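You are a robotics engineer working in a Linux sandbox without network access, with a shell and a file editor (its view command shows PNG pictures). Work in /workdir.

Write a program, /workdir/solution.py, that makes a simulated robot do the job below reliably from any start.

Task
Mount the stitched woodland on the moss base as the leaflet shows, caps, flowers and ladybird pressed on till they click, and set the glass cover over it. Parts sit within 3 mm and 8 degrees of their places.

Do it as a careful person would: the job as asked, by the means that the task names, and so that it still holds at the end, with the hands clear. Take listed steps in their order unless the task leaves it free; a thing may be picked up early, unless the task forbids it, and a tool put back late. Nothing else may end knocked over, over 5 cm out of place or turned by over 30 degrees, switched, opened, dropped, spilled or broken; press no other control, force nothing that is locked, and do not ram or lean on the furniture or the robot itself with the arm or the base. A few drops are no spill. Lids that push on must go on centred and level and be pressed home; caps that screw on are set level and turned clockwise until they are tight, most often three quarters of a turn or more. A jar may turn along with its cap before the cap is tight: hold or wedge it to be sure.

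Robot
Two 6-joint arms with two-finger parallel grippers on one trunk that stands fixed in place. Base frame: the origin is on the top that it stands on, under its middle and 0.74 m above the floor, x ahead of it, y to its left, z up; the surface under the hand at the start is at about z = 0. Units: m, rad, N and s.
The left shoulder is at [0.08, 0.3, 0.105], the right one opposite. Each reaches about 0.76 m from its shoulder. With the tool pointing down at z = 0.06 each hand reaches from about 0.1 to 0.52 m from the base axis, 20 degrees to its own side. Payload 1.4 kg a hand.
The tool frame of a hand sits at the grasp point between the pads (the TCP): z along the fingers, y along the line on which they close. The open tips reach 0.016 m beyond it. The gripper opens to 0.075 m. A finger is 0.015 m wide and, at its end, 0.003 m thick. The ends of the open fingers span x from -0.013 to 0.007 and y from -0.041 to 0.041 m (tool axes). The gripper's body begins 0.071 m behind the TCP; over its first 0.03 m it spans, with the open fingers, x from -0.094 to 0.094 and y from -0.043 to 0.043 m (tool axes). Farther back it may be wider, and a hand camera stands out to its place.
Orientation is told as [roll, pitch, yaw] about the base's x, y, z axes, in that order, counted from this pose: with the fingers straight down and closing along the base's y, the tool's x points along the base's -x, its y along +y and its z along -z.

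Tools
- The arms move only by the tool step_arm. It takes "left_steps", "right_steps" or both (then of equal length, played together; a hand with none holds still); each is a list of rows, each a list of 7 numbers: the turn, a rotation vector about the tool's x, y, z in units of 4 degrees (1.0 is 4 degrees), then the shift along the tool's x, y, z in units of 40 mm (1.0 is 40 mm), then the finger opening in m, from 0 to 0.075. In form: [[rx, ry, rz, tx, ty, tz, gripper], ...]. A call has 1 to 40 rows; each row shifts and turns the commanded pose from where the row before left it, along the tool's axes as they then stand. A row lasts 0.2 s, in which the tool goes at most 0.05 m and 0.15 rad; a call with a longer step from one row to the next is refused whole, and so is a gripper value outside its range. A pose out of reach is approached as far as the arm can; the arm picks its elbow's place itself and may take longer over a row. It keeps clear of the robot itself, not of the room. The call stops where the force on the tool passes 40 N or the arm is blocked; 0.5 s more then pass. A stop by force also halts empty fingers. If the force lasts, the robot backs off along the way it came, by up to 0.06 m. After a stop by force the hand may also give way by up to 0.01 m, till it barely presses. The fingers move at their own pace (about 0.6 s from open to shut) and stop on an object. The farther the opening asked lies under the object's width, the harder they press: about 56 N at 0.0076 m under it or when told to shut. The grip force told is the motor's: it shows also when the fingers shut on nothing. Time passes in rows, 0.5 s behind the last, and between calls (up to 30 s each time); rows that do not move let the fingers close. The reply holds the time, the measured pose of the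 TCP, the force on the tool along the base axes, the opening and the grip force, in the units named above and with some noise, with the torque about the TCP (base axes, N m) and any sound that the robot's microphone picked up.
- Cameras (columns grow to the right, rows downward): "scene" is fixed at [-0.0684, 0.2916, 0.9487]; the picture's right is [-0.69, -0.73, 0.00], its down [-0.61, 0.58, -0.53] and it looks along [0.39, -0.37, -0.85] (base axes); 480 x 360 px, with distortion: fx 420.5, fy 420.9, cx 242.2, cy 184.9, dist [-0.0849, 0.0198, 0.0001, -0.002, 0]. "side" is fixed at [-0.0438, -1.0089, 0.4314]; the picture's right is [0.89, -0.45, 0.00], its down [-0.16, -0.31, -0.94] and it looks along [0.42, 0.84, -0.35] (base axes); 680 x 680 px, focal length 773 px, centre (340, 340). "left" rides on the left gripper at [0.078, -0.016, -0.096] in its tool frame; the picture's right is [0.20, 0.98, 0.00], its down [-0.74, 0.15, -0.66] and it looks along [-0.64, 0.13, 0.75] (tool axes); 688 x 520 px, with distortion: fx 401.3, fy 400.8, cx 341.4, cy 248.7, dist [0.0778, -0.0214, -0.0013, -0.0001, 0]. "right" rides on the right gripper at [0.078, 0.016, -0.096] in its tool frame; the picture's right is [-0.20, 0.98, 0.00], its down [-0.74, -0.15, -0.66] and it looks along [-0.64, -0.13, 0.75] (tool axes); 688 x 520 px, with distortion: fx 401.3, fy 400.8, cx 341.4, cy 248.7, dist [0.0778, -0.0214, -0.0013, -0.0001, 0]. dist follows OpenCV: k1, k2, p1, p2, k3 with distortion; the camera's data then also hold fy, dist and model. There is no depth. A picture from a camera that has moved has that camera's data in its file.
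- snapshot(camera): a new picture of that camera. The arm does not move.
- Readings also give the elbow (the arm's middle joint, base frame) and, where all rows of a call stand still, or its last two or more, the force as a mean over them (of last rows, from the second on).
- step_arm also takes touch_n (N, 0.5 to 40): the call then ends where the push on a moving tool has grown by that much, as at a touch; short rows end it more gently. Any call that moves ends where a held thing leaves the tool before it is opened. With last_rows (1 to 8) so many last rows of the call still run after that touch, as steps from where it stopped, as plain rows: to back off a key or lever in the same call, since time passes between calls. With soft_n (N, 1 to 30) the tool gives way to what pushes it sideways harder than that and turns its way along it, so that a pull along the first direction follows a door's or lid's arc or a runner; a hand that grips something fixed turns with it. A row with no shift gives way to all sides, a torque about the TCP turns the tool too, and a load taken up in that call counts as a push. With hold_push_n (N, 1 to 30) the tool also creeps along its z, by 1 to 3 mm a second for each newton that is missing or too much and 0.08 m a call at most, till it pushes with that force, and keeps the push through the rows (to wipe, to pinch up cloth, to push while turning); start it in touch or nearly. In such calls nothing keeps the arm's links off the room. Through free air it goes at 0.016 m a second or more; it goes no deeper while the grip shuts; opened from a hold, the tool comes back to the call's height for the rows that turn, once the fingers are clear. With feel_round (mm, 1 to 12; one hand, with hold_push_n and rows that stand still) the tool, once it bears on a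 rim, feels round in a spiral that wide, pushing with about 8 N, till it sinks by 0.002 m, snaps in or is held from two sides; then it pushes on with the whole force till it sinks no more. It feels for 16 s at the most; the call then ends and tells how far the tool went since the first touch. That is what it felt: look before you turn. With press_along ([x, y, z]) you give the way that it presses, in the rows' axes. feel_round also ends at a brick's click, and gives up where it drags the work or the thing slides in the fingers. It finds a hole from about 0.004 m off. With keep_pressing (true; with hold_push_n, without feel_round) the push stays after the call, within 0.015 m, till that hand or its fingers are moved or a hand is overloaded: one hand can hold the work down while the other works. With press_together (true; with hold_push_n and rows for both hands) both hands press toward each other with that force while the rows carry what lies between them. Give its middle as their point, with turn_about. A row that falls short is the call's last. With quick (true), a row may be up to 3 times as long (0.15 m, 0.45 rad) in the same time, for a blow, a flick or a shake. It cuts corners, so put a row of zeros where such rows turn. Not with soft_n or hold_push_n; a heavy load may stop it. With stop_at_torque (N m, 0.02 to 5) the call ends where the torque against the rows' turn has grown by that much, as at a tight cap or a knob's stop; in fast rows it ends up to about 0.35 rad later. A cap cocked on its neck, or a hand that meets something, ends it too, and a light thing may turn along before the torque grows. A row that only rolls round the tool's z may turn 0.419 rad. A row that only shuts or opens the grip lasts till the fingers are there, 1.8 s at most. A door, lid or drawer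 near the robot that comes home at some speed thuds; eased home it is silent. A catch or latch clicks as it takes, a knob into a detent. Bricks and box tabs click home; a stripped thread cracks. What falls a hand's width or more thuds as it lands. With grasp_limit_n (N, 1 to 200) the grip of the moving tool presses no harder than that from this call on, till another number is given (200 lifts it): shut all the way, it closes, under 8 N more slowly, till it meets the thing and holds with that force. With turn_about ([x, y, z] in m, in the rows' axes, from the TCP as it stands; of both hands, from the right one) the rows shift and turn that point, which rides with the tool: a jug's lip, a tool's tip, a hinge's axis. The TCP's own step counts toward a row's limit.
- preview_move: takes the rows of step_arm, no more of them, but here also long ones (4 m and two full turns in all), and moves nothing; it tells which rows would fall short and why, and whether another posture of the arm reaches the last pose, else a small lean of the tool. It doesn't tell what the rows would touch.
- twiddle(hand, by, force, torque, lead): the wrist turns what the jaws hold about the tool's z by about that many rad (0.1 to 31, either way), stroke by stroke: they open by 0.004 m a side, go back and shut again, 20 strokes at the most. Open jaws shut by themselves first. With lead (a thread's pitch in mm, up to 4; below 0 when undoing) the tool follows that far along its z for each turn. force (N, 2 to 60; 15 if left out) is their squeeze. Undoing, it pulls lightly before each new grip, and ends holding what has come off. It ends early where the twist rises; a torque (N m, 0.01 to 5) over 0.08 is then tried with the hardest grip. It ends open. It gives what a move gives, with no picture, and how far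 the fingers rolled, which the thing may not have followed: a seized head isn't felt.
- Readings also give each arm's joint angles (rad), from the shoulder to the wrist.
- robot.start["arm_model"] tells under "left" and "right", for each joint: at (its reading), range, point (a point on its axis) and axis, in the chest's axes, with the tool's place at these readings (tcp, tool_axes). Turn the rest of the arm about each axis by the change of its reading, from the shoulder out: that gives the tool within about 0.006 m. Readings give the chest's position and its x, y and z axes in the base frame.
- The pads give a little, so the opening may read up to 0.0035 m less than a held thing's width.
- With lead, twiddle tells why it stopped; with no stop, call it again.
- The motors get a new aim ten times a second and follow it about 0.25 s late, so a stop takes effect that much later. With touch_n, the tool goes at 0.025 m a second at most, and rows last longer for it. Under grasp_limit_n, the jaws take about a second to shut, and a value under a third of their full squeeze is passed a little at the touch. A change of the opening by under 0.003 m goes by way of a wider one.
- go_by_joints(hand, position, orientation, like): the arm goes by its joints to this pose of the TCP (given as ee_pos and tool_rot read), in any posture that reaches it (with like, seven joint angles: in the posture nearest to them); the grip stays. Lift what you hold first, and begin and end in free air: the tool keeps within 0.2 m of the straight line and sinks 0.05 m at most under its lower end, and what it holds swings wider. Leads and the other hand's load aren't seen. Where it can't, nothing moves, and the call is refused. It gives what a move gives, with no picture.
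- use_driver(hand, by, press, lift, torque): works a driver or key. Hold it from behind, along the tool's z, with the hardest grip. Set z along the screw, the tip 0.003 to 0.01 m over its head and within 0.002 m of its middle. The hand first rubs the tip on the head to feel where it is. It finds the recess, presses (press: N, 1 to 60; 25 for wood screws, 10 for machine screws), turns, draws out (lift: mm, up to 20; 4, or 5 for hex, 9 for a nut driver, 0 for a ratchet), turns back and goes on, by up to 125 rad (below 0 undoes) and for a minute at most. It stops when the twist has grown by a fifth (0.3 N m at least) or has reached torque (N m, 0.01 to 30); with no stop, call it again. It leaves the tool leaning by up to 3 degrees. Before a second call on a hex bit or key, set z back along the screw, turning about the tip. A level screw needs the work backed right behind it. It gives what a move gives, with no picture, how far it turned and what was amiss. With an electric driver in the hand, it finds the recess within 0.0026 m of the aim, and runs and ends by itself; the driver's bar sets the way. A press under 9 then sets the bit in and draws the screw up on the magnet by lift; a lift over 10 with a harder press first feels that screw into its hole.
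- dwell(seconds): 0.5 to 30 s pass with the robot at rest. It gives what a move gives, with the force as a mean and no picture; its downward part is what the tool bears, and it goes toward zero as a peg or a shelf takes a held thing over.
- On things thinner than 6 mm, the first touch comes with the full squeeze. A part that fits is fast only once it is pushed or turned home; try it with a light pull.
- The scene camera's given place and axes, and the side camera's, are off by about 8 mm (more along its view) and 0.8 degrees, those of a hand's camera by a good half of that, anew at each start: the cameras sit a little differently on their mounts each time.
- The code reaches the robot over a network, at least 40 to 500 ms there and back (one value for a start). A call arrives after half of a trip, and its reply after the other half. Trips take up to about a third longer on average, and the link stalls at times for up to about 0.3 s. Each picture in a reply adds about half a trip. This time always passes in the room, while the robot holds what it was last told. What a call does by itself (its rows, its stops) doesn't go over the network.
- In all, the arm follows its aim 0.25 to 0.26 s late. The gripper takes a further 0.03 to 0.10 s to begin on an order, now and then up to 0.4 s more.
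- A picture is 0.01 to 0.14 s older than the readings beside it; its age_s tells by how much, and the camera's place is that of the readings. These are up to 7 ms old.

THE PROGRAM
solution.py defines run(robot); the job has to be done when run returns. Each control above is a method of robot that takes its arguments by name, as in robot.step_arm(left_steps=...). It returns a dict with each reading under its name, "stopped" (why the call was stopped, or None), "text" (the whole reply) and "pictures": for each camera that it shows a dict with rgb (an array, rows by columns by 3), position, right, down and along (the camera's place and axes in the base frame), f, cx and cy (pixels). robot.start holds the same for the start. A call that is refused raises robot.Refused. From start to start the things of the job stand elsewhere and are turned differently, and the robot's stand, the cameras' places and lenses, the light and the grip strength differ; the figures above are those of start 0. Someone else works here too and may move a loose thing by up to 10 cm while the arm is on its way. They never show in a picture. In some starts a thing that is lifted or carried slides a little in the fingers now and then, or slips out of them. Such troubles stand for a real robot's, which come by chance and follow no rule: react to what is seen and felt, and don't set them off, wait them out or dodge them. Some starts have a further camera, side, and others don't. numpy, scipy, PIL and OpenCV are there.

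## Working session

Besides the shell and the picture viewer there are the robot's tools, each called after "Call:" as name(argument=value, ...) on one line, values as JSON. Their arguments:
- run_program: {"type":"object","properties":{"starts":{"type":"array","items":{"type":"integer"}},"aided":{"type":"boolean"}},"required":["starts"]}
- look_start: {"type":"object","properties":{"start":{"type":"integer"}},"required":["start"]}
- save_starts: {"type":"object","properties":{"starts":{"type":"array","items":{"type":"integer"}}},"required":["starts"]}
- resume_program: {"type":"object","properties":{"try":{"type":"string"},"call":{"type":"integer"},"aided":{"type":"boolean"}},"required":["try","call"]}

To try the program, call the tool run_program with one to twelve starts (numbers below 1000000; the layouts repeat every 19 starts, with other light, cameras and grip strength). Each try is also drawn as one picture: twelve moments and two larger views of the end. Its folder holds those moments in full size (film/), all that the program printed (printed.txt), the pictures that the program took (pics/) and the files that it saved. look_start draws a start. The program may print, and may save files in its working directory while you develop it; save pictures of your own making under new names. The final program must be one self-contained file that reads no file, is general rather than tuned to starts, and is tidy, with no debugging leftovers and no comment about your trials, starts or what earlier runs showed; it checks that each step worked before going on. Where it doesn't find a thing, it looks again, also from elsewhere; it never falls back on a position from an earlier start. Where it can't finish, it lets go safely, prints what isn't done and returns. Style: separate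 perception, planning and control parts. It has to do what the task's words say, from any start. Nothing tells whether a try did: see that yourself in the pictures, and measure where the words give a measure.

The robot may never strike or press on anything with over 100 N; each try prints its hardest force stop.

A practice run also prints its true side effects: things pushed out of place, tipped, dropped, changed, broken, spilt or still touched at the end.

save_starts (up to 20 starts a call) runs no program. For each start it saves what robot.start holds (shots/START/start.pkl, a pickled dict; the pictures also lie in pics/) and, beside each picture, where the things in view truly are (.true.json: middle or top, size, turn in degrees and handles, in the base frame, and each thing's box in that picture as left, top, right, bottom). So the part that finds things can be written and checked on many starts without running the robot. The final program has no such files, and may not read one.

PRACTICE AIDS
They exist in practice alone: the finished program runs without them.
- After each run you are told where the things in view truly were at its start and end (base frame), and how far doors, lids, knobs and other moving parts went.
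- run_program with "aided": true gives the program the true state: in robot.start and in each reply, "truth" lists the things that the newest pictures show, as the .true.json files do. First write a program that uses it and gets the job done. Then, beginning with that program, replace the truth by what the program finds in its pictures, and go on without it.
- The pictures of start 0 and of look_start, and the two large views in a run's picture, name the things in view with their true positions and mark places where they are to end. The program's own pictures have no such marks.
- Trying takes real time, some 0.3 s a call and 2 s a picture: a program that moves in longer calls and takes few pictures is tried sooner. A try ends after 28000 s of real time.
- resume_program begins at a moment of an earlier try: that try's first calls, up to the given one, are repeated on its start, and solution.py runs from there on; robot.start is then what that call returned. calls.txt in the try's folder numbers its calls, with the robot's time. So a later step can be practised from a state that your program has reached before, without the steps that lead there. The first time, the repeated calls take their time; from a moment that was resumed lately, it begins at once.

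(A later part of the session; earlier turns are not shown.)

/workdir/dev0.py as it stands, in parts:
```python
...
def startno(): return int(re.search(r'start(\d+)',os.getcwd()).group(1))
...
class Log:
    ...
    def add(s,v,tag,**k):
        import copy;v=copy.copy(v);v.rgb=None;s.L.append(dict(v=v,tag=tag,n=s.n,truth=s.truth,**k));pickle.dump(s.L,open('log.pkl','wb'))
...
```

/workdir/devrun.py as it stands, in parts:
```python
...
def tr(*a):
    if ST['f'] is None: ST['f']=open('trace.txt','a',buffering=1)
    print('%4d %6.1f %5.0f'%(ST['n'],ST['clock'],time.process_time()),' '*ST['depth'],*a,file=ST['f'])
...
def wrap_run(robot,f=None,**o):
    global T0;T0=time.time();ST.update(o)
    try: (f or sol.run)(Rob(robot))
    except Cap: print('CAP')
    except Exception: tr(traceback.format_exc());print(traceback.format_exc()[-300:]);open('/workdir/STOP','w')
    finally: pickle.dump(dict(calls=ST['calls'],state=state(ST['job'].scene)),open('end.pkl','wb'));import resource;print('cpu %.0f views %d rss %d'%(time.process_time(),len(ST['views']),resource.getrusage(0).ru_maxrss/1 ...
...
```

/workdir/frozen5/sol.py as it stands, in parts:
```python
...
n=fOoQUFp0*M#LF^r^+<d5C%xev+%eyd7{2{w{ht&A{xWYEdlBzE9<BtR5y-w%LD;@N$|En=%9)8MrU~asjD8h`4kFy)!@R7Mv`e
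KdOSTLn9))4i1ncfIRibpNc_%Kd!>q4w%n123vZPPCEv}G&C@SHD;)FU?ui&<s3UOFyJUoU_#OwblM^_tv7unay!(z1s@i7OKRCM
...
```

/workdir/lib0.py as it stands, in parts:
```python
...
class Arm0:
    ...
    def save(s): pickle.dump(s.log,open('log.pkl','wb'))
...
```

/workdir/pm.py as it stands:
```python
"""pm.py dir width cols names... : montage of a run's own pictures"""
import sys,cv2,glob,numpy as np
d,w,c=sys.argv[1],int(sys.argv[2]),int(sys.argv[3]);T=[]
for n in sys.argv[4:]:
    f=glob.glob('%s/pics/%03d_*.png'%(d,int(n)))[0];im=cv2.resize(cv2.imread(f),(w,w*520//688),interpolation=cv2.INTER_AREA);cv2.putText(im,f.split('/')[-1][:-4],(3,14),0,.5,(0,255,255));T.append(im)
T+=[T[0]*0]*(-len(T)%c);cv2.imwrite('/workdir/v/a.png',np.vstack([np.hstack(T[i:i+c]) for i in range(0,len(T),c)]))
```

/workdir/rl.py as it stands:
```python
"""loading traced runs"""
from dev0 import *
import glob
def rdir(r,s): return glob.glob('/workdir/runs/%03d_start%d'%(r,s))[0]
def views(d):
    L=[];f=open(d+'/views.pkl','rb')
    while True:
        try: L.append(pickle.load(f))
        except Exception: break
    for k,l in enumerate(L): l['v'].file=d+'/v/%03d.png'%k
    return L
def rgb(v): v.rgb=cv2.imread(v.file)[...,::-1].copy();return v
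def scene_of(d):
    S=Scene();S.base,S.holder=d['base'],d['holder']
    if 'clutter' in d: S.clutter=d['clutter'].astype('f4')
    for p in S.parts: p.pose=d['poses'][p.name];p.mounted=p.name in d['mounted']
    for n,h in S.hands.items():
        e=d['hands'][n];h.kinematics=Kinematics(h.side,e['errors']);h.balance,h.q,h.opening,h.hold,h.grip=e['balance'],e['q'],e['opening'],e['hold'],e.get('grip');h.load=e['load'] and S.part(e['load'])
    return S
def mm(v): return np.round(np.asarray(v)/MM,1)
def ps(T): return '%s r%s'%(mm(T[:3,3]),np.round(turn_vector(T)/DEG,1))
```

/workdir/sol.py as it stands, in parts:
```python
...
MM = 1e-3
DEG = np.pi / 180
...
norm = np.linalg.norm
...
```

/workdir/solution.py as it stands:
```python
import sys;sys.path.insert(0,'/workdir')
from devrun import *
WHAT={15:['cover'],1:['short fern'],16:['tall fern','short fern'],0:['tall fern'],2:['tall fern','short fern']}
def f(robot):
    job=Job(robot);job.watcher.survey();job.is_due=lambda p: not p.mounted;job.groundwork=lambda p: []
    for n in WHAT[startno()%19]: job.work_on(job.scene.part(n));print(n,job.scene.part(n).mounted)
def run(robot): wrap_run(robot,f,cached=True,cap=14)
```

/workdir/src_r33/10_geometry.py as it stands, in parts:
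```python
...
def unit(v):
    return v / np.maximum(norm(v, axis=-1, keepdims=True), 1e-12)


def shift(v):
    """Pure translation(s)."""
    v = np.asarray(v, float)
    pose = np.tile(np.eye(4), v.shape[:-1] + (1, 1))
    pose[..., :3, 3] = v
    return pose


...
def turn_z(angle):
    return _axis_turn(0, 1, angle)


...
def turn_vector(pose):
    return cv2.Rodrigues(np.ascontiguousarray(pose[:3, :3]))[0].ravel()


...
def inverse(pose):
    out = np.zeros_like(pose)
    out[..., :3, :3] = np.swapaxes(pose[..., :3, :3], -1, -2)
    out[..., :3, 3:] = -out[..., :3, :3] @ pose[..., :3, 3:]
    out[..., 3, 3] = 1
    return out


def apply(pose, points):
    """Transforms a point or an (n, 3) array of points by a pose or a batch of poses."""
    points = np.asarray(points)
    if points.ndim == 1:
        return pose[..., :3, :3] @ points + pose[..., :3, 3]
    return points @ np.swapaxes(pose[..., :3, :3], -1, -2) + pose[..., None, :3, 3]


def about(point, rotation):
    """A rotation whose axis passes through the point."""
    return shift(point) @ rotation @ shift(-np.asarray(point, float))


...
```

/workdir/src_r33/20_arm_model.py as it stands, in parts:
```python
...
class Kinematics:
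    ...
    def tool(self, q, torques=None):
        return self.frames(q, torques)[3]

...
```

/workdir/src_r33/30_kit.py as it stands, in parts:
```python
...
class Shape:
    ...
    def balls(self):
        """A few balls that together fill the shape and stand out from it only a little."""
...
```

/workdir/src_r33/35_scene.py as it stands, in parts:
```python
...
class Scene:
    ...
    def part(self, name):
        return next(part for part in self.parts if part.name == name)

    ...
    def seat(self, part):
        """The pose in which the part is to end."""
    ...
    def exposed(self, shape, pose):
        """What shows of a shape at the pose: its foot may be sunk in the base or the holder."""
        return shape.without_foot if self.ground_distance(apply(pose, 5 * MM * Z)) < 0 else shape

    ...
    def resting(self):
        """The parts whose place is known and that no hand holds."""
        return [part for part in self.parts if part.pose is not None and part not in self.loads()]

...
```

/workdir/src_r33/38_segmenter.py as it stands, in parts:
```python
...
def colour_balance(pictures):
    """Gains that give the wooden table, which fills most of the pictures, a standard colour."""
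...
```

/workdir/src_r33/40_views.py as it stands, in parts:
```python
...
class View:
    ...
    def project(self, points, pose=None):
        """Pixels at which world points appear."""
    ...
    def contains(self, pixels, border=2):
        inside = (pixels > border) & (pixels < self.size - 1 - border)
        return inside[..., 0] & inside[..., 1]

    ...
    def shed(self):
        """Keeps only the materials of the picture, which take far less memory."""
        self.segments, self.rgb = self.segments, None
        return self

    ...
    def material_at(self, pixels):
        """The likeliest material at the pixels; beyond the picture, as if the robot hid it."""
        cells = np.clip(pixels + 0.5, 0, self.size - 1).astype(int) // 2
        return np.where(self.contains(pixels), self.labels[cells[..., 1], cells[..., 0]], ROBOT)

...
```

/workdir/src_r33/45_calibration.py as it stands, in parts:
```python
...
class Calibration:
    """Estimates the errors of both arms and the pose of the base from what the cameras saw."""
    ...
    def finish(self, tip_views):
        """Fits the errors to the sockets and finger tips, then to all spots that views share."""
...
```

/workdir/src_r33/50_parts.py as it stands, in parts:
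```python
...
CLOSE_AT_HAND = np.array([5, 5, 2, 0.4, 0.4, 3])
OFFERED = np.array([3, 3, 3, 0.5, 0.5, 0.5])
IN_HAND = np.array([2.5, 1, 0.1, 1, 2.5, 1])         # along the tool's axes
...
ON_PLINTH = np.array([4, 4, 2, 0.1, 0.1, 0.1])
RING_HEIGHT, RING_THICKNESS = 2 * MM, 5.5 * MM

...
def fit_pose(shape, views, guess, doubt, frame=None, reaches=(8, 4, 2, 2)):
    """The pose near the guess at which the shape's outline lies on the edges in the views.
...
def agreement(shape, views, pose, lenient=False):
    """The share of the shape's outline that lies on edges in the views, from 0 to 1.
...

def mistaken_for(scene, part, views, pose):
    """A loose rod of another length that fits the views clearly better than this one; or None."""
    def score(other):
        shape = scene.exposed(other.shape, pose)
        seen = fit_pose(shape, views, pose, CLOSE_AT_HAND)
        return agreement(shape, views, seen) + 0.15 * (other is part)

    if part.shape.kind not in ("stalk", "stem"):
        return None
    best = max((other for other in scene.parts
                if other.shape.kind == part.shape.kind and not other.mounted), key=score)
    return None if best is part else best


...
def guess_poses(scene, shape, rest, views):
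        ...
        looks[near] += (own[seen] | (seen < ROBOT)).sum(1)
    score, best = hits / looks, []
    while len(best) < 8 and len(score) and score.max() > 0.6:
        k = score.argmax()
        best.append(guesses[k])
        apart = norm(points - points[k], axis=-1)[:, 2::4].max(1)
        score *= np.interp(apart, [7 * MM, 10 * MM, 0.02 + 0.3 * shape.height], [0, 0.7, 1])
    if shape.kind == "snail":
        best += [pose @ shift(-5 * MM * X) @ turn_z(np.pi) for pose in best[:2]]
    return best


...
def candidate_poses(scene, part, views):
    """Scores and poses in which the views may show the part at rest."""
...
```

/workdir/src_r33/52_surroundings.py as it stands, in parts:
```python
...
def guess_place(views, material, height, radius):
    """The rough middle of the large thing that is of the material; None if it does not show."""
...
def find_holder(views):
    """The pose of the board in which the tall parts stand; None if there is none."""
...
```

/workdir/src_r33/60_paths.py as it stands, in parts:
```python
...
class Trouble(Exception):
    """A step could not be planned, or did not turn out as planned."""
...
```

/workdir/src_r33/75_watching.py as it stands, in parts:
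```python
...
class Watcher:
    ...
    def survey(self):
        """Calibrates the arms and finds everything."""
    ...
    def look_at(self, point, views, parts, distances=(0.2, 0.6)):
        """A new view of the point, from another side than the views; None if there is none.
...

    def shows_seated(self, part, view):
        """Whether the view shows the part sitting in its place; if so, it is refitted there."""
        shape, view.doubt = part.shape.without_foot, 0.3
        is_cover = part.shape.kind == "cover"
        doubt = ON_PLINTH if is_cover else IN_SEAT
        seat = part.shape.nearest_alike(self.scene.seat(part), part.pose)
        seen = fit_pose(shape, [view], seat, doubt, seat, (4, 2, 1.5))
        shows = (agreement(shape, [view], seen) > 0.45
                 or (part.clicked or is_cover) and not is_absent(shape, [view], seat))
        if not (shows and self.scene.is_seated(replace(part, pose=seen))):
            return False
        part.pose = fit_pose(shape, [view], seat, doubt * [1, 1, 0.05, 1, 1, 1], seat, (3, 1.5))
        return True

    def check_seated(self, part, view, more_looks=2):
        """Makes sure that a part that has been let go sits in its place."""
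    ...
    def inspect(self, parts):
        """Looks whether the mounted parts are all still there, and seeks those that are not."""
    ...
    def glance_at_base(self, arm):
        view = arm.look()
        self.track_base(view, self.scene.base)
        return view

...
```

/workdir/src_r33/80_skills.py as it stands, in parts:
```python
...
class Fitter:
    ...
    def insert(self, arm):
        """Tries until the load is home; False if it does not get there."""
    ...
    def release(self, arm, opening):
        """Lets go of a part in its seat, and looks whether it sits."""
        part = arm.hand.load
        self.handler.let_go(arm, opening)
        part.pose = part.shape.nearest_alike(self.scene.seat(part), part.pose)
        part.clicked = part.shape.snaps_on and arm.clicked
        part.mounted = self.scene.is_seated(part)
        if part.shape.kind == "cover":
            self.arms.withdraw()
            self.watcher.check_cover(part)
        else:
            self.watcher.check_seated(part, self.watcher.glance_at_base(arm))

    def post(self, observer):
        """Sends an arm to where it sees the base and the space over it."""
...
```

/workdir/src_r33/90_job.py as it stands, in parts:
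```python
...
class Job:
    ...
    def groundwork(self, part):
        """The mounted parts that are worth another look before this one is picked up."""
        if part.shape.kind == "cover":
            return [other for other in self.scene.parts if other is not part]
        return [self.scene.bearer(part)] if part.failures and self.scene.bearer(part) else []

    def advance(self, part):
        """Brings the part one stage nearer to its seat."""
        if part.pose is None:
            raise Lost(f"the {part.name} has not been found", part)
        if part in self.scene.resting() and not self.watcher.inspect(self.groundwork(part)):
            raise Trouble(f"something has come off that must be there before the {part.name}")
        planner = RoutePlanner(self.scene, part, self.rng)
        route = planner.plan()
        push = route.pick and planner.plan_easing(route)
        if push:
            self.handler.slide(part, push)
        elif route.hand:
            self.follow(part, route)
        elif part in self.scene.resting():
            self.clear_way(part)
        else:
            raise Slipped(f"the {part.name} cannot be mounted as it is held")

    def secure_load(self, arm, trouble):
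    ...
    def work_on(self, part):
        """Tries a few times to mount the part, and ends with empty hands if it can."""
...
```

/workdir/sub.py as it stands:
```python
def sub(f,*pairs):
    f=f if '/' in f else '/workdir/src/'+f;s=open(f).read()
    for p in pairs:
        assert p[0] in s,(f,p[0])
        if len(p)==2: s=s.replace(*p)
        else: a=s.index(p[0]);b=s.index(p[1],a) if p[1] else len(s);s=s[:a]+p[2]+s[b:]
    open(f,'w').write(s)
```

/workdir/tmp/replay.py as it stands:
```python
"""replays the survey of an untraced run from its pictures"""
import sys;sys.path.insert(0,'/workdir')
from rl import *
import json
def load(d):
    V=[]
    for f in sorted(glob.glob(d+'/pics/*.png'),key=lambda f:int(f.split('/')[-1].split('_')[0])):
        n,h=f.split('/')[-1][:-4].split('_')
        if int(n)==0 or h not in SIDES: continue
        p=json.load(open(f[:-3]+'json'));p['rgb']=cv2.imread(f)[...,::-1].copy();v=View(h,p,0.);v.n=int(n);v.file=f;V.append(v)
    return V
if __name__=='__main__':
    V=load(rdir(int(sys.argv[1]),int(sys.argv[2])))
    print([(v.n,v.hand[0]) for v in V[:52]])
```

```bash
cd /workdir && cat > tmp/sn104.py <<'E'
import sys;sys.path.insert(0,'/workdir/tmp')
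from replay import *
V=load(rdir(33,104));tips=V[:4];views=V[4:28];cal=[v for v in V[28:] if v.n<=105]
for v in tips+cal: v.opening=.075
S=Scene()
for h in SIDES:
    b=colour_balance([v.rgb for v in views if v.hand==h]);S.hands[h].balance=b
    for v in V:
        if v.hand==h: v.balance=b
near=guess_place(views,BASE,BASE_HEIGHT,BASE_RADIUS);C=Calibration()
for v in views+cal: C.add(v,near)
C.finish(tips+cal);S.base=C.base
for v in V: K=C.arms[v.hand];v.pose=K.tool(v.q)@K.mount
views=views+cal;S.holder=find_holder(views);sn=S.part('snail')
cs=sorted(candidate_poses(S,sn,views),key=lambda c:-c[0])
for s,p in cs[:6]: print('%.3f'%s,ps(p))
P=next(p for s,p in cs if abs(np.arctan2(p[1,0],p[0,0])/DEG+157)<25)
out=[]
for v in V:
    pose=P if v.n<=220 else S.seat(sn)@turn_z(np.pi) if 300<v.n and len(out)<28 else None
    if pose is None or not v.contains(v.project(apply(pose,sn.shape.corners))).all(): continue
    v.shed()
    if np.mean(v.material_at(v.project(apply(pose,sn.shape.balls[:,:3])))==ROBOT)>.3: continue
    out.append(dict(run='033_start104',k=v.n,v=v,pose=pose,mounted=v.n>220,tag='/survey' if v.n<200 else '/pick'))
print([o['k'] for o in out])
pickle.dump(out,open('tmp/sn104.pkl','wb'))
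E
cat > tmp/sn_eval.py <<'E'
import sys;sys.path.insert(0,'/workdir')
from rl import *
D=pickle.load(open('tmp/sn.pkl','rb'));S=Scene();sh0=S.part('snail').shape
FL=shift(-5*MM*X)@turn_z(np.pi);R=[]
for o in D:
    v,P=o['v'],o['pose'];sh=sh0.without_foot if o['mounted'] else sh0;v.doubt=.7
    a=[agreement(sh,[v],fit_pose(sh,[v],g,CLOSE_AT_HAND)) for g in (P,P@FL)]
    line=apply(inverse(P),v.eye);R.append((norm(line),abs(unit(line)[0]),unit(line)[2],o['mounted'],a[0],a[1]))
R=np.array(R);np.save('tmp/snR.npy',R)
for lo,hi in((0,.17),(.17,.25),(.25,.33),(.33,.45),(.45,1)):
    for c0,c1 in ((0,.3),(.3,.6),(.6,1)):
        m=(R[:,0]>=lo)&(R[:,0]<hi)&(R[:,1]>=c0)&(R[:,1]<c1)
        if m.any(): d=R[m,4]-R[m,5];print(lo,hi,c0,c1,m.sum(),'diff pct',np.round(np.percentile(d,[0,5,25,50]),2),'score %.2f'%np.median(R[m,4]))
E
python3 tmp/sn104.py > tmp/sn104.log 2>&1 & python3 tmp/sn_eval.py; wait; cat tmp/sn104.log
```

```text
0 0.17 0 0.3 27 diff pct [0.03 0.05 0.11 0.18] score 0.71
0 0.17 0.3 0.6 5 diff pct [0.14 0.14 0.15 0.17] score 0.75
0 0.17 0.6 1 1 diff pct [0.13 0.13 0.13 0.13] score 0.61
0.17 0.25 0 0.3 75 diff pct [0.1  0.15 0.22 0.29] score 0.82
0.17 0.25 0.3 0.6 92 diff pct [0.   0.11 0.19 0.28] score 0.81
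0.17 0.25 0.6 1 71 diff pct [-0.01  0.04  0.12  0.24] score 0.78
0.25 0.33 0 0.3 25 diff pct [0.13 0.14 0.21 0.28] score 0.81
0.25 0.33 0.3 0.6 24 diff pct [-0.02  0.01  0.18  0.26] score 0.80
0.25 0.33 0.6 1 24 diff pct [-0.06  0.01  0.17  0.22] score 0.78
0.33 0.45 0 0.3 24 diff pct [0.05 0.08 0.11 0.19] score 0.72
0.33 0.45 0.3 0.6 21 diff pct [-0.01  0.    0.05  0.13] score 0.71
0.33 0.45 0.6 1 40 diff pct [-0.12 -0.08  0.03  0.12] score 0.71
0.45 1 0 0.3 72 diff pct [-0.11 -0.01  0.07  0.11] score 0.63
0.45 1 0.3 0.6 89 diff pct [-0.07 -0.01  0.04  0.09] score 0.67
0.45 1 0.6 1 87 diff pct [-0.05 -0.03  0.01  0.04] score 0.57
0.659 [433.5 316.8  -0.7] r[  -0.1    0.  -155.5]
0.654 [433.4 316.7  -0.7] r[  -0.1   -0.  -155.8]
0.645 [437.4 318.3  -0. ] r[-0.1  0.  36. ]
0.645 [437.5 318.3   0. ] r[-0.1  0.  36.3]
0.525 [430.8 318.   -0.6] r[  -6.4    6.9 -149.5]
0.516 [434.4 319.5  -0. ] r[ 4.1  5.7 41.9]
[23, 38, 59, 64, 67, 220, 472, 498, 511, 513, 580, 582, 591, 605, 607, 620, 637, 639, 646, 702, 704, 713, 739, 743, 756, 757, 759, 761]
```

```bash
cd /workdir && ls runs/033_start102/pics/*.png | xargs -n1 basename | sort -n | tail -32 | tr '\n' ' '; echo; tail -88 runs/033_start102/calls.txt | head -62 | awk '{printf "%s %s %s | ", $1,$2,substr($4,1,4)} END {print ""}'; python3 pm.py runs/033_start102 320 5 $(ls runs/033_start102/pics/*.png | xargs -n1 basename | sort -n | tail -27 | head -20 | cut -d_ -f1)
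```

```text
750_right.png 752_right.png 754_left.png 756_right.png 761_right.png 765_right.png 769_right.png 772_right.png 774_right.png 786_right.png 789_right.png 792_right.png 795_right.png 799_right.png 801_right.png 810_right.png 812_right.png 814_right.png 816_right.png 825_right.png 828_right.png 832_right.png 834_right.png 836_right.png 847_left.png 848_left.png 850_left.png 852_left.png 854_left.png 856_left.png 868_left.png 871_right.png 
725 1466.7 step | 726 1467.7 step | 727 1469.5 step | 728 1469.5 snap | 729 1471.3 step | 730 1476.6 step | 731 1476.6 snap | 732 1480.0 step | 733 1481.5 step | 734 1481.6 snap | 735 1482.8 step | 736 1484.6 step | 737 1484.7 snap | 738 1493.6 step | 739 1498.4 step | 740 1498.5 snap | 741 1500.4 step | 742 1500.5 snap | 743 1502.2 step | 744 1503.7 step | 745 1505.0 step | 746 1507.0 step | 747 1510.2 step | 748 1511.4 step | 749 1512.4 step | 750 1514.2 step | 751 1514.3 snap | 752 1522.3 step | 753 1522.4 snap | 754 1528.6 step | 755 1528.7 snap | 756 1536.9 step | 757 1537.0 snap | 758 1538.2 step | 759 1542.5 step | 760 1545.5 step | 761 1546.5 step | 762 1550.5 step | 763 1551.9 step | 764 1552.8 go_b | 765 1557.2 step | 766 1557.4 snap | 767 1566.5 step | 768 1567.5 step | 769 1567.6 snap | 770 1576.4 step | 771 1577.9 step | 772 1577.9 snap | 773 1581.5 step | 774 1581.5 snap | 775 1589.0 step | 776 1589.0 snap | 777 1590.5 step | 778 1597.6 step | 779 1600.4 step | 780 1601.8 step | 781 1602.8 step | 782 1608.0 step | 783 1613.4 step | 784 1614.4 step | 785 1615.2 go_b | 786 1619.5 step | 
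```

View /workdir/v/a.png

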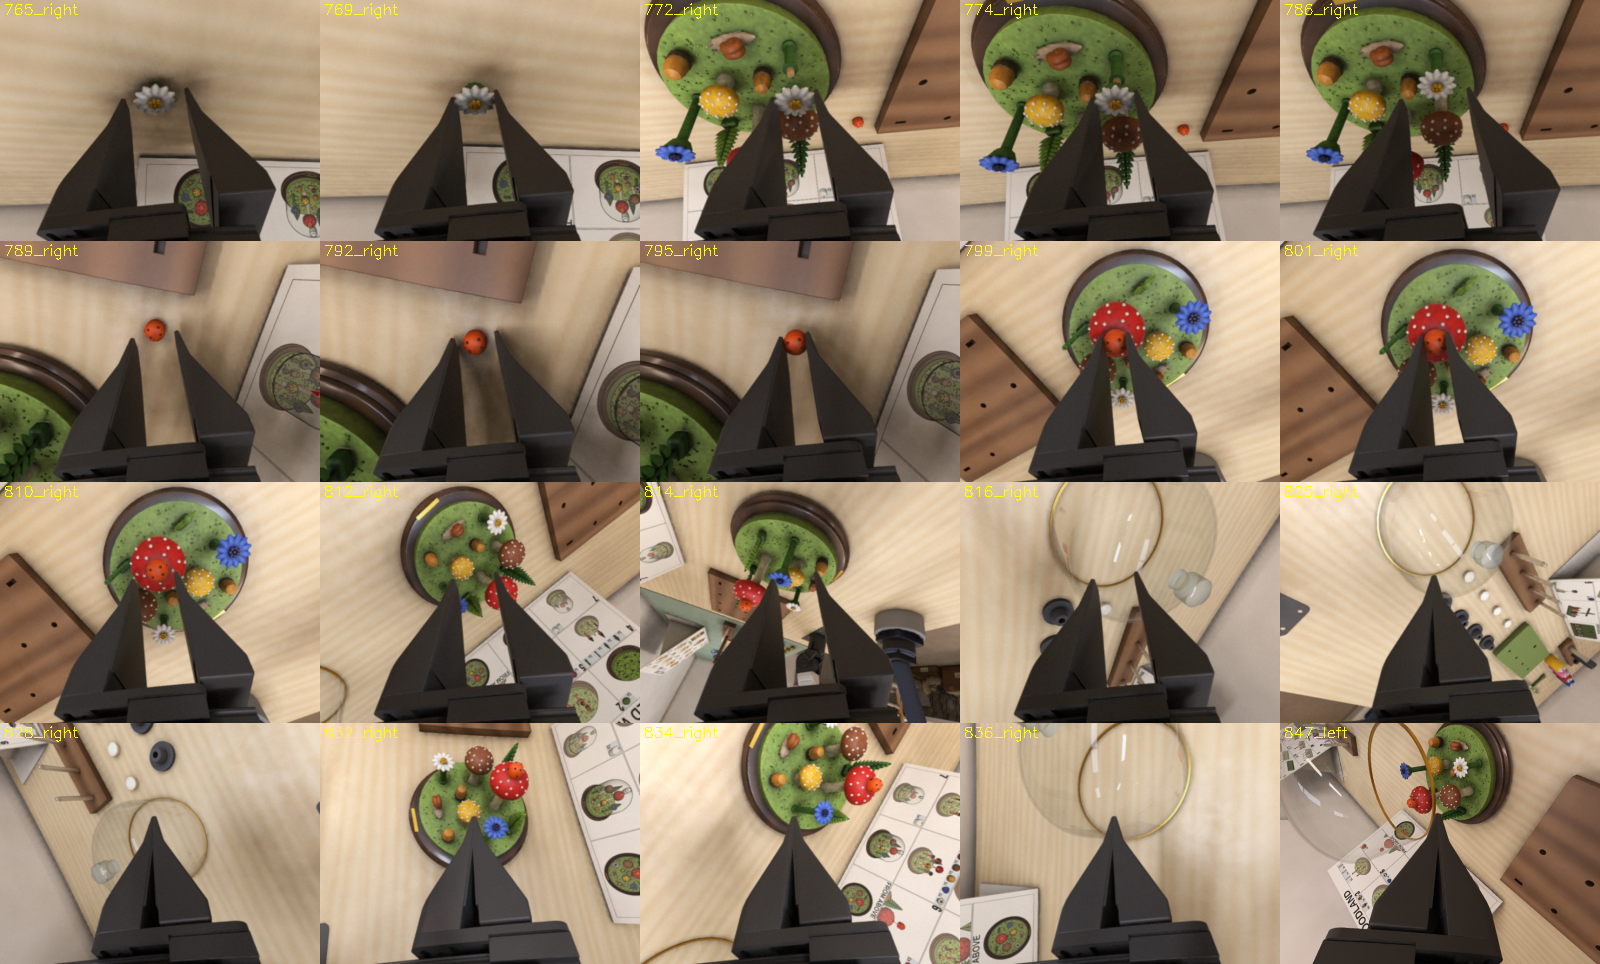

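```bash
cd /workdir && cat > tmp/e.py <<'E'
import sys;sys.path.insert(0,'/workdir')
from sub import sub
sub('50_parts.py',
("""OFFERED = np""","""ROUGHLY_HEADED = np.array([5, 5, 1, 0.4, 0.4, 15])
OFFERED = np"""),
("""def mistaken_for(""",'''def rate_headings(shape, view, pose):
    """A snail's poses as it is believed to face and the other way round, and their agreements."""
    poses = [fit_pose(shape, [view], guess, ROUGHLY_HEADED, reaches=(8, 6, 4, 2, 2))
             for guess in (pose, pose @ HEAD_FOR_TAIL)]
    return poses, np.array([agreement(shape, [view], pose) for pose in poses])


def mistaken_for('''),
("""RING_HEIGHT, RING_THICKNESS =""","""HEAD_FOR_TAIL = shift(-5 * MM * X) @ turn_z(np.pi)   # turns the snail round its shell
RING_HEIGHT, RING_THICKNESS ="""),
("[pose @ shift(-5 * MM * X) @ turn_z(np.pi) for pose in best[:2]]","[pose @ HEAD_FOR_TAIL for pose in best[:2]]"))
E
python3 tmp/e.py && python3 build.py && cat > tmp/sn_eval2.py <<'E'
import sys;sys.path.insert(0,'/workdir')
from rl import *
D=pickle.load(open('tmp/sn.pkl','rb'))+pickle.load(open('tmp/sn104.pkl','rb'));S=Scene();sh0=S.part('snail').shape
rng=np.random.default_rng(int(sys.argv[1]));R=[];wrong=int(sys.argv[1])
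for o in D:
    v,P=o['v'],o['pose'];sh=sh0.without_foot if o['mounted'] else sh0;v.doubt=.7;line=apply(inverse(P),v.eye)
    if not .15<norm(line)<.45 or abs(unit(line)[0])>.7: continue
    g=shift(rng.normal(0,[2.5,2.5,1])*MM)@about(P[:3,3],turn_z(rng.uniform(-15,15)*DEG))@P
    ps_,a=rate_headings(sh,v,g@HEAD_FOR_TAIL if wrong else g);best=ps_[wrong]
    R.append((norm(line),abs(unit(line)[0]),o['mounted'],a[wrong],a[1-wrong],norm(turn_vector(inverse(P)@best))/DEG,P[2,2]<.5,o['run'].endswith('104')))
R=np.array(R)
for lo,hi in((.15,.25),(.25,.33),(.33,.45)):
  for mo in (0,1):
    for c0,c1 in ((0,.4),(.4,.7)):
        m=(R[:,0]>=lo)&(R[:,0]<hi)&(R[:,1]>=c0)&(R[:,1]<c1)&(R[:,2]==mo)
        if m.any(): d=R[m,3]-R[m,4];print(lo,hi,'mounted' if mo else 'table',c0,c1,m.sum(),'diff pct',np.round(np.percentile(d,[0,5,25,50]),2),'score min %.2f med %.2f'%(R[m,3].min(),np.median(R[m,3])),'yaw %.1f'%np.percentile(R[m,5],90))
print('lying',np.round((R[:,3]-R[:,4])[R[:,6]>0],2));print('104',np.round((R[:,3]-R[:,4])[R[:,7]>0],2))
E
python3 tmp/sn_eval2.py 0 > tmp/l0 2>&1 & python3 tmp/sn_eval2.py 1; wait; cat tmp/l0
```

```text
0.15 0.25 table 0 0.4 27 diff pct [0.05 0.11 0.12 0.16] score min 0.57 med 0.68 yaw 4.3
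0.15 0.25 table 0.4 0.7 25 diff pct [0.01 0.06 0.09 0.13] score min 0.52 med 0.66 yaw 6.1
0.15 0.25 mounted 0 0.4 110 diff pct [0.09 0.14 0.22 0.27] score min 0.61 med 0.83 yaw 2.2
0.15 0.25 mounted 0.4 0.7 76 diff pct [0.12 0.19 0.27 0.3 ] score min 0.70 med 0.82 yaw 2.3
0.25 0.33 table 0 0.4 5 diff pct [0.16 0.17 0.23 0.24] score min 0.68 med 0.70 yaw 3.3
0.25 0.33 table 0.4 0.7 8 diff pct [-0.06 -0.03  0.05  0.14] score min 0.09 med 0.62 yaw 16.1
0.25 0.33 mounted 0 0.4 29 diff pct [0.12 0.13 0.18 0.22] score min 0.60 med 0.83 yaw 2.3
0.25 0.33 mounted 0.4 0.7 22 diff pct [-0.2   0.04  0.18  0.25] score min 0.13 med 0.81 yaw 5.6
0.33 0.45 table 0 0.4 22 diff pct [-0.02  0.    0.07  0.12] score min 0.41 med 0.69 yaw 13.0
0.33 0.45 table 0.4 0.7 17 diff pct [0.01 0.04 0.08 0.18] score min 0.56 med 0.72 yaw 4.7
0.33 0.45 mounted 0 0.4 10 diff pct [0.16 0.17 0.18 0.21] score min 0.69 med 0.81 yaw 4.8
0.33 0.45 mounted 0.4 0.7 29 diff pct [-0.16 -0.07  0.02  0.1 ] score min 0.02 med 0.75 yaw 9.3
lying [-0.02  0.06  0.09  0.02  0.1   0.13  0.17  0.11  0.33  0.11  0.    0.12  0.12  0.23  0.3   0.07  0.18  0.02  0.09  0.09  0.06  0.08  0.05  0.25  0.19  0.12  0.16  0.14  0.14  0.18  0.14  0.16]
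104 [0.12 0.29 0.27 0.2  0.2  0.15 0.15 0.2  0.23 0.27 0.17 0.26 0.26 0.28 0.25 0.26 0.31 0.21 0.28 0.09 0.09 0.13 0.1 ]
0.15 0.25 table 0 0.4 27 diff pct [0.03 0.1  0.13 0.17] score min 0.60 med 0.68 yaw 4.4
0.15 0.25 table 0.4 0.7 25 diff pct [0.02 0.07 0.1  0.13] score min 0.52 med 0.67 yaw 6.0
0.15 0.25 mounted 0 0.4 110 diff pct [0.01 0.14 0.22 0.27] score min 0.53 med 0.83 yaw 2.0
0.15 0.25 mounted 0.4 0.7 76 diff pct [0.12 0.19 0.26 0.29] score min 0.69 med 0.81 yaw 2.3
0.25 0.33 table 0 0.4 5 diff pct [0.16 0.16 0.17 0.21] score min 0.68 med 0.70 yaw 3.2
0.25 0.33 table 0.4 0.7 8 diff pct [-0.06 -0.04  0.02  0.15] score min 0.09 med 0.65 yaw 15.7
0.25 0.33 mounted 0 0.4 29 diff pct [0.12 0.13 0.18 0.23] score min 0.58 med 0.83 yaw 2.5
0.25 0.33 mounted 0.4 0.7 22 diff pct [-0.03  0.08  0.19  0.24] score min 0.40 med 0.81 yaw 5.0
0.33 0.45 table 0 0.4 22 diff pct [0.01 0.02 0.07 0.12] score min 0.41 med 0.69 yaw 13.0
0.33 0.45 table 0.4 0.7 17 diff pct [0.04 0.04 0.07 0.16] score min 0.56 med 0.72 yaw 3.7
0.33 0.45 mounted 0 0.4 10 diff pct [0.14 0.15 0.17 0.21] score min 0.69 med 0.81 yaw 4.8
0.33 0.45 mounted 0.4 0.7 29 diff pct [-0.08 -0.03  0.03  0.11] score min 0.04 med 0.74 yaw 8.7
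lying [0.1  0.05 0.11 0.01 0.09 0.13 0.16 0.11 0.11 0.1  0.02 0.12 0.11 0.22 0.09 0.05 0.16 0.02 0.07 0.11 0.07 0.07 0.03 0.17 0.19 0.12 0.17 0.14 0.2  0.18 0.16 0.13]
104 [0.08 0.31 0.28 0.2  0.21 0.16 0.14 0.23 0.23 0.21 0.17 0.31 0.26 0.28 0.25 0.27 0.24 0.2  0.27 0.1  0.1  0.11 0.11]
```

```bash
cd /workdir && cat > tmp/e.py <<'E'
import sys;sys.path.insert(0,'/workdir')
from sub import sub
sub('75_watching.py',
("""    def shows_seated(""",'''    def check_heading(self, part):
        """Takes close looks at a snail, as its head and its tail look alike from afar or end on."""
        views, lead = [], 0.0
        while part.shape.kind == "snail" and abs(lead) < 0.15 and len(views) < 3:
            views.append(self.look_at(part.pose[:3, 3], views, [part]))
            if not views[-1]:
                break
            shape = self.scene.exposed(part.shape, part.pose)
            poses, scores = rate_headings(shape, views[-1], part.pose)
            if scores.max() > 0.45:
                lead, turned = lead + scores[0] - scores[1], poses[1]
        if lead < -0.03:
            part.pose, part.mounted = turned, False
            raise Trouble(f"the {part.name} faces the other way")

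    def shows_seated('''))
sub('80_skills.py',
("""            self.watcher.check_seated(part, self.watcher.glance_at_base(arm))
""","""            self.watcher.check_seated(part, self.watcher.glance_at_base(arm))
            self.watcher.check_heading(part)
"""))
sub('90_job.py',
("""        if part in self.scene.resting() and not self.watcher.inspect(self.groundwork(part)):
            raise Trouble(f"something has come off that must be there before the {part.name}")
""","""        if part in self.scene.resting():
            if not self.watcher.inspect(self.groundwork(part)):
                raise Trouble(f"something has come off that must be there before the {part.name}")
            self.watcher.check_heading(part)
"""))
E
python3 tmp/e.py && python3 build.py && cat > tmp/snail_test.py <<'E'
import sys;sys.path.insert(0,'/workdir')
from devrun import *
_rh=sol.rate_headings
def rh(s,v,p):
    r=_rh(s,v,p);l=apply(inverse(p),v.eye);tr('headings',np.round(r[1],2),'dist %.2f cos %.2f'%(norm(l),unit(l)[0]));return r
sol.rate_headings=rh
def f(robot):
    job=Job(robot);job.watcher.survey();p=job.scene.part('snail');p.pose=p.pose@HEAD_FOR_TAIL
    if startno() in (85,86):
        ch=job.watcher.check_heading;n=[0]
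        def once(part):
            n[0]+=part.mounted
            if n[0]: ch(part)
        job.watcher.check_heading=once
    else: p.pose=about(p.middle,turn_z(12*DEG))@p.pose
    job.work_on(p);print('snail',p.mounted)
def run(robot): wrap_run(robot,f,cached=True,cap=7)
E
rm -f STOP; cp tmp/snail_test.py solution.py
```

```text
(no output)
```

Call:
run_program(starts=[85,66,82,86], aided=true)

```text
start 85: the program ran to its end; ended at 161 s after 84 calls; force stops 1, the hardest at 40 N; side effects: none; picture: runs/034_start85/film.png
truly, at the start (base frame, m): moss base middle [0.292, -0.145, 0.017], turned -96.0 degrees; stitched snail middle [0.425, 0.323, 0.018], turned -157.0 degrees; stitched acorn middle [0.482, 0.153, 0.021], turned 179.0 degrees; stitched acorn middle [0.195, 0.325, 0.021], turned 131.0 degrees; tall fern middle [0.141, 0.245, 0.005], turned -82.0 degrees; short fern middle [0.33, 0.324, 0.005], turned -106.0 degrees; short toadstool stalk middle [0.557, 0.113, 0.023], turned -77.0 degrees; medium toadstool stalk middle [0.141, 0.303, 0.033], turned -2.0 degrees; tall toadstool stalk middle [0.409, 0.189, 0.05], turned -87.0 degrees; tall flower stem middle [0.413, 0.119, 0.046], turned -87.0 degrees; glass cover middle [0.226, -0.484, 0.091], turned 81.0 degrees; toadstool cap middle [0.463, -0.375, 0.009], turned -156.0 degrees; toadstool cap middle [0.379, -0.339, 0.01], turned -87.0 degrees; toadstool cap middle [0.25, -0.313, 0.014], turned -62.0 degrees; flower head middle [0.469, 0.035, 0.009], turned 80.0 degrees; flower head middle [0.491, 0.205, 0.009], turned -127.0 degrees
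truly, at the end (base frame, m): moss base middle [0.292, -0.145, 0.017], turned -96.0 degrees; stitched snail middle [0.233, -0.13, 0.041], turned -96.0 degrees; stitched acorn middle [0.482, 0.153, 0.021], turned 179.0 degrees; stitched acorn middle [0.195, 0.325, 0.021], turned 131.0 degrees; tall fern middle [0.141, 0.245, 0.005], turned -82.0 degrees; short fern middle [0.33, 0.324, 0.005], turned -106.0 degrees; medium toadstool stalk middle [0.141, 0.303, 0.033], turned -2.0 degrees; tall toadstool stalk middle [0.409, 0.189, 0.05], turned -87.0 degrees; short flower stem middle [0.138, -0.167, 0.027], turned 74.0 degrees; tall flower stem middle [0.413, 0.119, 0.046], turned -87.0 degrees; glass cover middle [0.226, -0.484, 0.091], turned 81.0 degrees; toadstool cap middle [0.463, -0.375, 0.009], turned -156.0 degrees; toadstool cap middle [0.379, -0.339, 0.01], turned -87.0 degrees; toadstool cap middle [0.25, -0.313, 0.014], turned -62.0 degrees; flower head middle [0.469, 0.035, 0.009], turned 80.0 degrees; flower head middle [0.491, 0.205, 0.009], turned -127.0 degrees
Setback: the snail faces the other way.
snail True
cpu 12 views 22 rss 182

start 66: the program ran to its end; ended at 139 s after 59 calls; force stops 0; side effects: none; picture: runs/034_start66/film.png
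truly, at the start (base frame, m): moss base middle [0.292, -0.145, 0.017], turned -96.0 degrees; stitched snail middle [0.425, 0.323, 0.018], turned -157.0 degrees; stitched acorn middle [0.482, 0.153, 0.021], turned 179.0 degrees; stitched acorn middle [0.195, 0.325, 0.021], turned 131.0 degrees; tall fern middle [0.141, 0.245, 0.005], turned -82.0 degrees; short fern middle [0.33, 0.324, 0.005], turned -106.0 degrees; short toadstool stalk middle [0.557, 0.113, 0.023], turned -77.0 degrees; medium toadstool stalk middle [0.141, 0.303, 0.033], turned -2.0 degrees; tall toadstool stalk middle [0.409, 0.189, 0.05], turned -87.0 degrees; short flower stem middle [0.138, -0.167, 0.027], turned 74.0 degrees; tall flower stem middle [0.413, 0.119, 0.046], turned -87.0 degrees; glass cover middle [0.226, -0.484, 0.091], turned 81.0 degrees; toadstool cap middle [0.463, -0.375, 0.009], turned -156.0 degrees; toadstool cap middle [0.379, -0.339, 0.01], turned -87.0 degrees; toadstool cap middle [0.25, -0.313, 0.014], turned -62.0 degrees; flower head middle [0.469, 0.035, 0.009], turned 80.0 degrees
truly, at the end (base frame, m): moss base middle [0.292, -0.145, 0.017], turned -96.0 degrees; stitched snail middle [0.233, -0.13, 0.041], turned -96.0 degrees; stitched acorn middle [0.482, 0.153, 0.021], turned 179.0 degrees; stitched acorn middle [0.195, 0.325, 0.021], turned 131.0 degrees; tall fern middle [0.141, 0.245, 0.005], turned -82.0 degrees; short fern middle [0.33, 0.324, 0.005], turned -106.0 degrees; short toadstool stalk middle [0.557, 0.113, 0.023], turned -77.0 degrees; medium toadstool stalk middle [0.141, 0.303, 0.033], turned -2.0 degrees; tall toadstool stalk middle [0.409, 0.189, 0.05], turned -87.0 degrees; short flower stem middle [0.138, -0.167, 0.027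], turned 74.0 degrees; tall flower stem middle [0.413, 0.119, 0.046], turned -87.0 degrees; glass cover middle [0.226, -0.484, 0.091], turned 81.0 degrees; toadstool cap middle [0.463, -0.375, 0.009], turned -156.0 degrees; toadstool cap middle [0.379, -0.339, 0.01], turned -87.0 degrees; toadstool cap middle [0.25, -0.313, 0.014], turned -62.0 degrees; flower head middle [0.469, 0.035, 0.009], turned 80.0 degrees
Setback: the snail faces the other way.
snail True
cpu 19 views 15 rss 181

start 82: the program ran to its end; ended at 123 s after 44 calls; force stops 0; side effects: none; picture: runs/034_start82/film.png
truly, at the start (base frame, m): moss base middle [0.316, -0.13, 0.017], turned -90.0 degrees; stitched snail middle [0.191, 0.027, 0.007], turned -93.0 degrees; stitched acorn middle [0.272, 0.005, 0.021], turned 35.0 degrees; stitched acorn middle [0.52, 0.315, 0.021], turned 171.0 degrees; tall fern middle [0.403, 0.372, 0.005], turned 147.0 degrees; short fern middle [0.292, 0.349, 0.005], turned 97.0 degrees; short toadstool stalk middle [0.12, -0.055, 0.023], turned 130.0 degrees; medium toadstool stalk middle [0.14, 0.137, 0.033], turned 28.0 degrees; tall toadstool stalk middle [0.421, 0.19, 0.05], turned -90.0 degrees; short flower stem middle [0.365, 0.004, 0.027], turned 130.0 degrees; tall flower stem middle [0.421, 0.12, 0.046], turned -90.0 degrees; glass cover middle [0.182, -0.515, 0.091], turned -3.0 degrees; toadstool cap middle [0.459, -0.161, 0.009], turned -4.0 degrees; toadstool cap middle [0.339, -0.378, 0.01], turned -78.0 degrees; toadstool cap middle [0.151, -0.321, 0.014], turned 106.0 degrees; flower head middle [0.48, 0.206, 0.009], turned 115.0 degrees
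truly, at the end (base frame, m): moss base middle [0.316, -0.13, 0.017], turned -90.0 degrees; stitched snail middle [0.176, -0.028, 0.007], turned -140.0 degrees; stitched acorn middle [0.272, 0.005, 0.021], turned 35.0 degrees; stitched acorn middle [0.52, 0.315, 0.021], turned 171.0 degrees; tall fern middle [0.403, 0.372, 0.005], turned 147.0 degrees; short fern middle [0.292, 0.349, 0.005], turned 97.0 degrees; short toadstool stalk middle [0.12, -0.055, 0.023], turned 130.0 degrees; medium toadstool stalk middle [0.14, 0.137, 0.033], turned 28.0 degrees; tall toadstool stalk middle [0.421, 0.19, 0.05], turned -90.0 degrees; short flower stem middle [0.365, 0.004, 0.027], turned 130.0 degrees; tall flower stem middle [0.421, 0.12, 0.046], turned -90.0 degrees; glass cover middle [0.182, -0.515, 0.091], turned -3.0 degrees; toadstool cap middle [0.459, -0.161, 0.009], turned -4.0 degrees; toadstool cap middle [0.339, -0.378, 0.01], turned -78.0 degrees; toadstool cap middle [0.151, -0.321, 0.014], turned 106.0 degrees; flower head middle [0.48, 0.206, 0.009], turned 115.0 degrees
Setback: the snail faces the other way.
Setback: the left hand came down on something by the snail.
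Setback: the snail has swung round in the left hand.
snail False
cpu 12 views 13 rss 171

start 86: the program ran to its end; ended at 276 s after 98 calls; force stops 0; side effects: none; picture: runs/034_start86/film.png
truly, at the start (base frame, m): moss base middle [0.33, -0.129, 0.017], turned -87.0 degrees; stitched snail middle [0.154, 0.302, 0.018], turned 179.0 degrees; stitched acorn middle [0.06, 0.086, 0.021], turned -13.0 degrees; stitched acorn middle [0.112, 0.097, 0.021], turned 168.0 degrees; tall fern middle [0.508, 0.25, 0.005], turned 29.0 degrees; short fern middle [0.559, 0.132, 0.005], turned 21.0 degrees; short toadstool stalk middle [0.153, 0.117, 0.023], turned 151.0 degrees; medium toadstool stalk middle [0.316, 0.326, 0.033], turned 94.0 degrees; tall toadstool stalk middle [0.421, 0.19, 0.05], turned -90.0 degrees; short flower stem middle [0.129, 0.256, 0.027], turned 49.0 degrees; tall flower stem middle [0.421, 0.12, 0.046], turned -90.0 degrees; glass cover middle [0.44, -0.483, 0.091], turned 0.0 degrees; toadstool cap middle [0.175, -0.393, 0.009], turned -63.0 degrees; toadstool cap middle [0.156, -0.217, 0.01], turned 99.0 degrees; toadstool cap middle [0.255, -0.323, 0.014], turned 111.0 degrees; flower head middle [0.147, -0.066, 0.009], turned 15.0 degrees
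truly, at the end (base frame, m): moss base middle [0.33, -0.129, 0.017], turned -87.0 degrees; stitched snail middle [0.269, -0.124, 0.041], turned -87.0 degrees; stitched acorn middle [0.06, 0.086, 0.021], turned -13.0 degrees; stitched acorn middle [0.112, 0.097, 0.021], turned 168.0 degrees; tall fern middle [0.508, 0.25, 0.005], turned 29.0 degrees; short fern middle [0.559, 0.132, 0.005], turned 21.0 degrees; short toadstool stalk middle [0.153, 0.117, 0.023], turned 151.0 degrees; medium toadstool stalk middle [0.316, 0.326, 0.033], turned 94.0 degrees; tall toadstool stalk middle [0.421, 0.19, 0.05], turned -90.0 degrees; short flower stem middle [0.135, 0.207, 0.007], turned 8.0 degrees; tall flower stem middle [0.421, 0.12, 0.046], turned -90.0 degrees; glass cover middle [0.44, -0.483, 0.091], turned 0.0 degrees; toadstool cap middle [0.175, -0.393, 0.009], turned -63.0 degrees; toadstool cap middle [0.156, -0.217, 0.01], turned 99.0 degrees; toadstool cap middle [0.255, -0.323, 0.014], turned 111.0 degrees; flower head middle [0.147, -0.066, 0.009], turned 15.0 degrees
Setback: the left hand did not get hold of the snail.
snail True
cpu 55 views 26 rss 324
```

```bash
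cd /workdir && cp tmp/final_r33.py solution.py && for s in 66 82 86 85; do echo == $s; grep -E "headings|PRINT|plan |is_stuck|seated (T|F)|confirm|withdraw|!!|CAP" runs/034_start$s/trace.txt | cut -c1-5,19-130 | sed 's/  */ /g;s/\[ /[/g' | head -36; done
```

```text
== 66
 8 headings [0.51 0.71] dist 0.23 cos -0.34
 8 PRINT Setback: the snail faces the other way.
 10 headings [0.81 0.52] dist 0.24 cos 0.49
 10 plan snail cost 8.7 left 19/26/0 pick spot 
 13 confirm snail 0.63 [0.9 0. 1.3] r[-0.2 -0.1 -0.1]
 18 plan snail cost 6.5 left 19/27/0 spot 
 24 confirm snail 0.70 [0.1 0.6 0.2] r[-0. -0. 1.1]
 26 headings [0.69 0.48] dist 0.22 cos -0.36
 26 plan snail cost 1.5 right 13/25/10 pick 
 30 confirm snail 0.71 [-2.6 2.5 -0.1] r[0. 0. 0.9]
 34 plan snail cost 0.7 right 13/25/10 
 56 seated True snail 0.86 [0. 0. -0.] r[0. 0. 0.] T [-0.3 -1. 1.1] tilt 0
 57 seated True snail 0.84 [0.2 0. 1.2] r[0.2 0.8 0.6] T [-0.3 -1. 1.1] tilt 0
 59 headings [0.87 0.52] dist 0.23 cos 0.45
== 82
 8 headings [0.51 0.6 ] dist 0.22 cos 0.39
 10 headings [0.45 0.76] dist 0.23 cos -0.43
 10 PRINT Setback: the snail faces the other way.
 12 headings [0.69 0.53] dist 0.23 cos 0.37
 12 plan snail cost 8.8 left 14/1/80 pick takers
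 15 confirm snail 0.68 [1.2 0.3 -0.6] r[0.3 0.2 1.4]
 17 PRINT Setback: the left hand came down on something by the snail.
 21 seated False snail 0.73 [-148.1 -67.9 -32.6] r[89.4 1.2 -3.7] T [-148.1 -67.8 -32.9] tilt 90
 23 headings [0.73 0.57] dist 0.23 cos -0.52
 23 plan snail cost 10.5 left 14/1/80 pick takers
 26 confirm snail 0.77 [-0.3 1. 0.2] r[-0.1 0.2 0.2]
 31 plan snail cost 5.4 left 14/1/80 takers
 36 PRINT Setback: the snail has swung round in the left hand.
 44 confirm snail 0.79 [-0.8 -1.6 0.2] r[0.1 0.1 0.4]
== 86
 6 plan snail cost 9.0 left 19/26/20 pick 
 9 confirm snail 0.52 [-0.1 0.1 1.5] r[-0. 0. 1.9]
 13 PRINT Setback: the left hand did not get hold of the snail.
 19 seated False snail 0.69 [-453.2 -109.1 -27.9] r[19.2 -116.6 -128.4] T tilt 90
 19 plan snail cost inf None None 
 19 plan snail cost inf None None 
 19 plan snail cost inf None None 
 19 plan snail cost inf None None 
 19 plan snail cost inf None None 
 19 plan snail cost inf None None 
 19 plan snail cost inf None None 
 23 confirm snail 0.55 [1.4 0.4 -0.1] r[0. -0. 0.3]
 31 seated False snail 0.64 [-374.8 -111.9 -30.7] r[2.5 124.4 128.7] T tilt 90
 31 plan snail cost 16.3 left 19/28/-80 pick takers
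 34 confirm snail 0.64 [0.9 0.3 0.2] r[-0. 0. -0.1]
 43 plan snail cost 11.3 left 19/27/-85 takers
 56 plan snail cost 6.4 right 5/2/-160 takers
 70 plan snail cost 1.7 left 13/25/-10 
 95 seated True snail 0.73 [0. 0. -0.] r[0. 0. 0.] T [0.2 -1.4 1.1] tilt 0
 96 seated True snail 0.80 [0.3 0. 1.8] r[0. 1. -0.4] T [0.2 -1.4 1.1] tilt 0
 98 headings [0.86 0.6 ] dist 0.25 cos 0.79
== 85
 6 plan snail cost 3.0 left 13/25/-20 pick 
 9 confirm snail 0.65 [2.8 -0.7 -0.4] r[0. 0. 2.4]
 13 plan snail cost 2.5 left 13/27/-20 
 36 seated True snail 0.46 [0. 0. -0.] r[0. 0. 0.] T [0.7 -0.9 1.1] tilt 0
 39 seated True snail 0.46 [-0.7 -0.1 1.2] r[0. -1.6 1. ] T [0.7 -0.9 1.1] tilt 0
 41 headings [0.62 0.82] dist 0.22 cos -0.25
 41 PRINT Setback: the snail faces the other way.
 43 headings [0.86 0.63] dist 0.27 cos -0.28
 43 plan snail cost 5.0 right 19/26/20 pick 
 48 confirm snail 0.87 [0.7 2.1 1.6] r[-0. -0.1 -0.2]
 51 plan snail cost 1.9 right 19/27/20 
 53 is_stuck False
 54 plan snail cost 1.9 right 19/27/20 
 72 !! step_arm stopped in row 12 (right hand): the force on the tool passed its limit at 40 N (the readings are 
 78 seated True snail 0.74 [-0. -0. -0.] r[0. 0. 0.] T [-0.3 -1. 1.1] tilt 0
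 79 seated False snail 0.85 [0.5 -0.1 3.1] r[0.2 1.3 0.3] T [-0.3 -1. 1.1] tilt 0
 82 seated True snail 0.83 [0.1 0. 1. ] r[-0.1 0.3 0. ] T [-0.3 -1. 1.1] tilt 0
 84 headings [0.84 0.57] dist 0.24 cos 0.43
```

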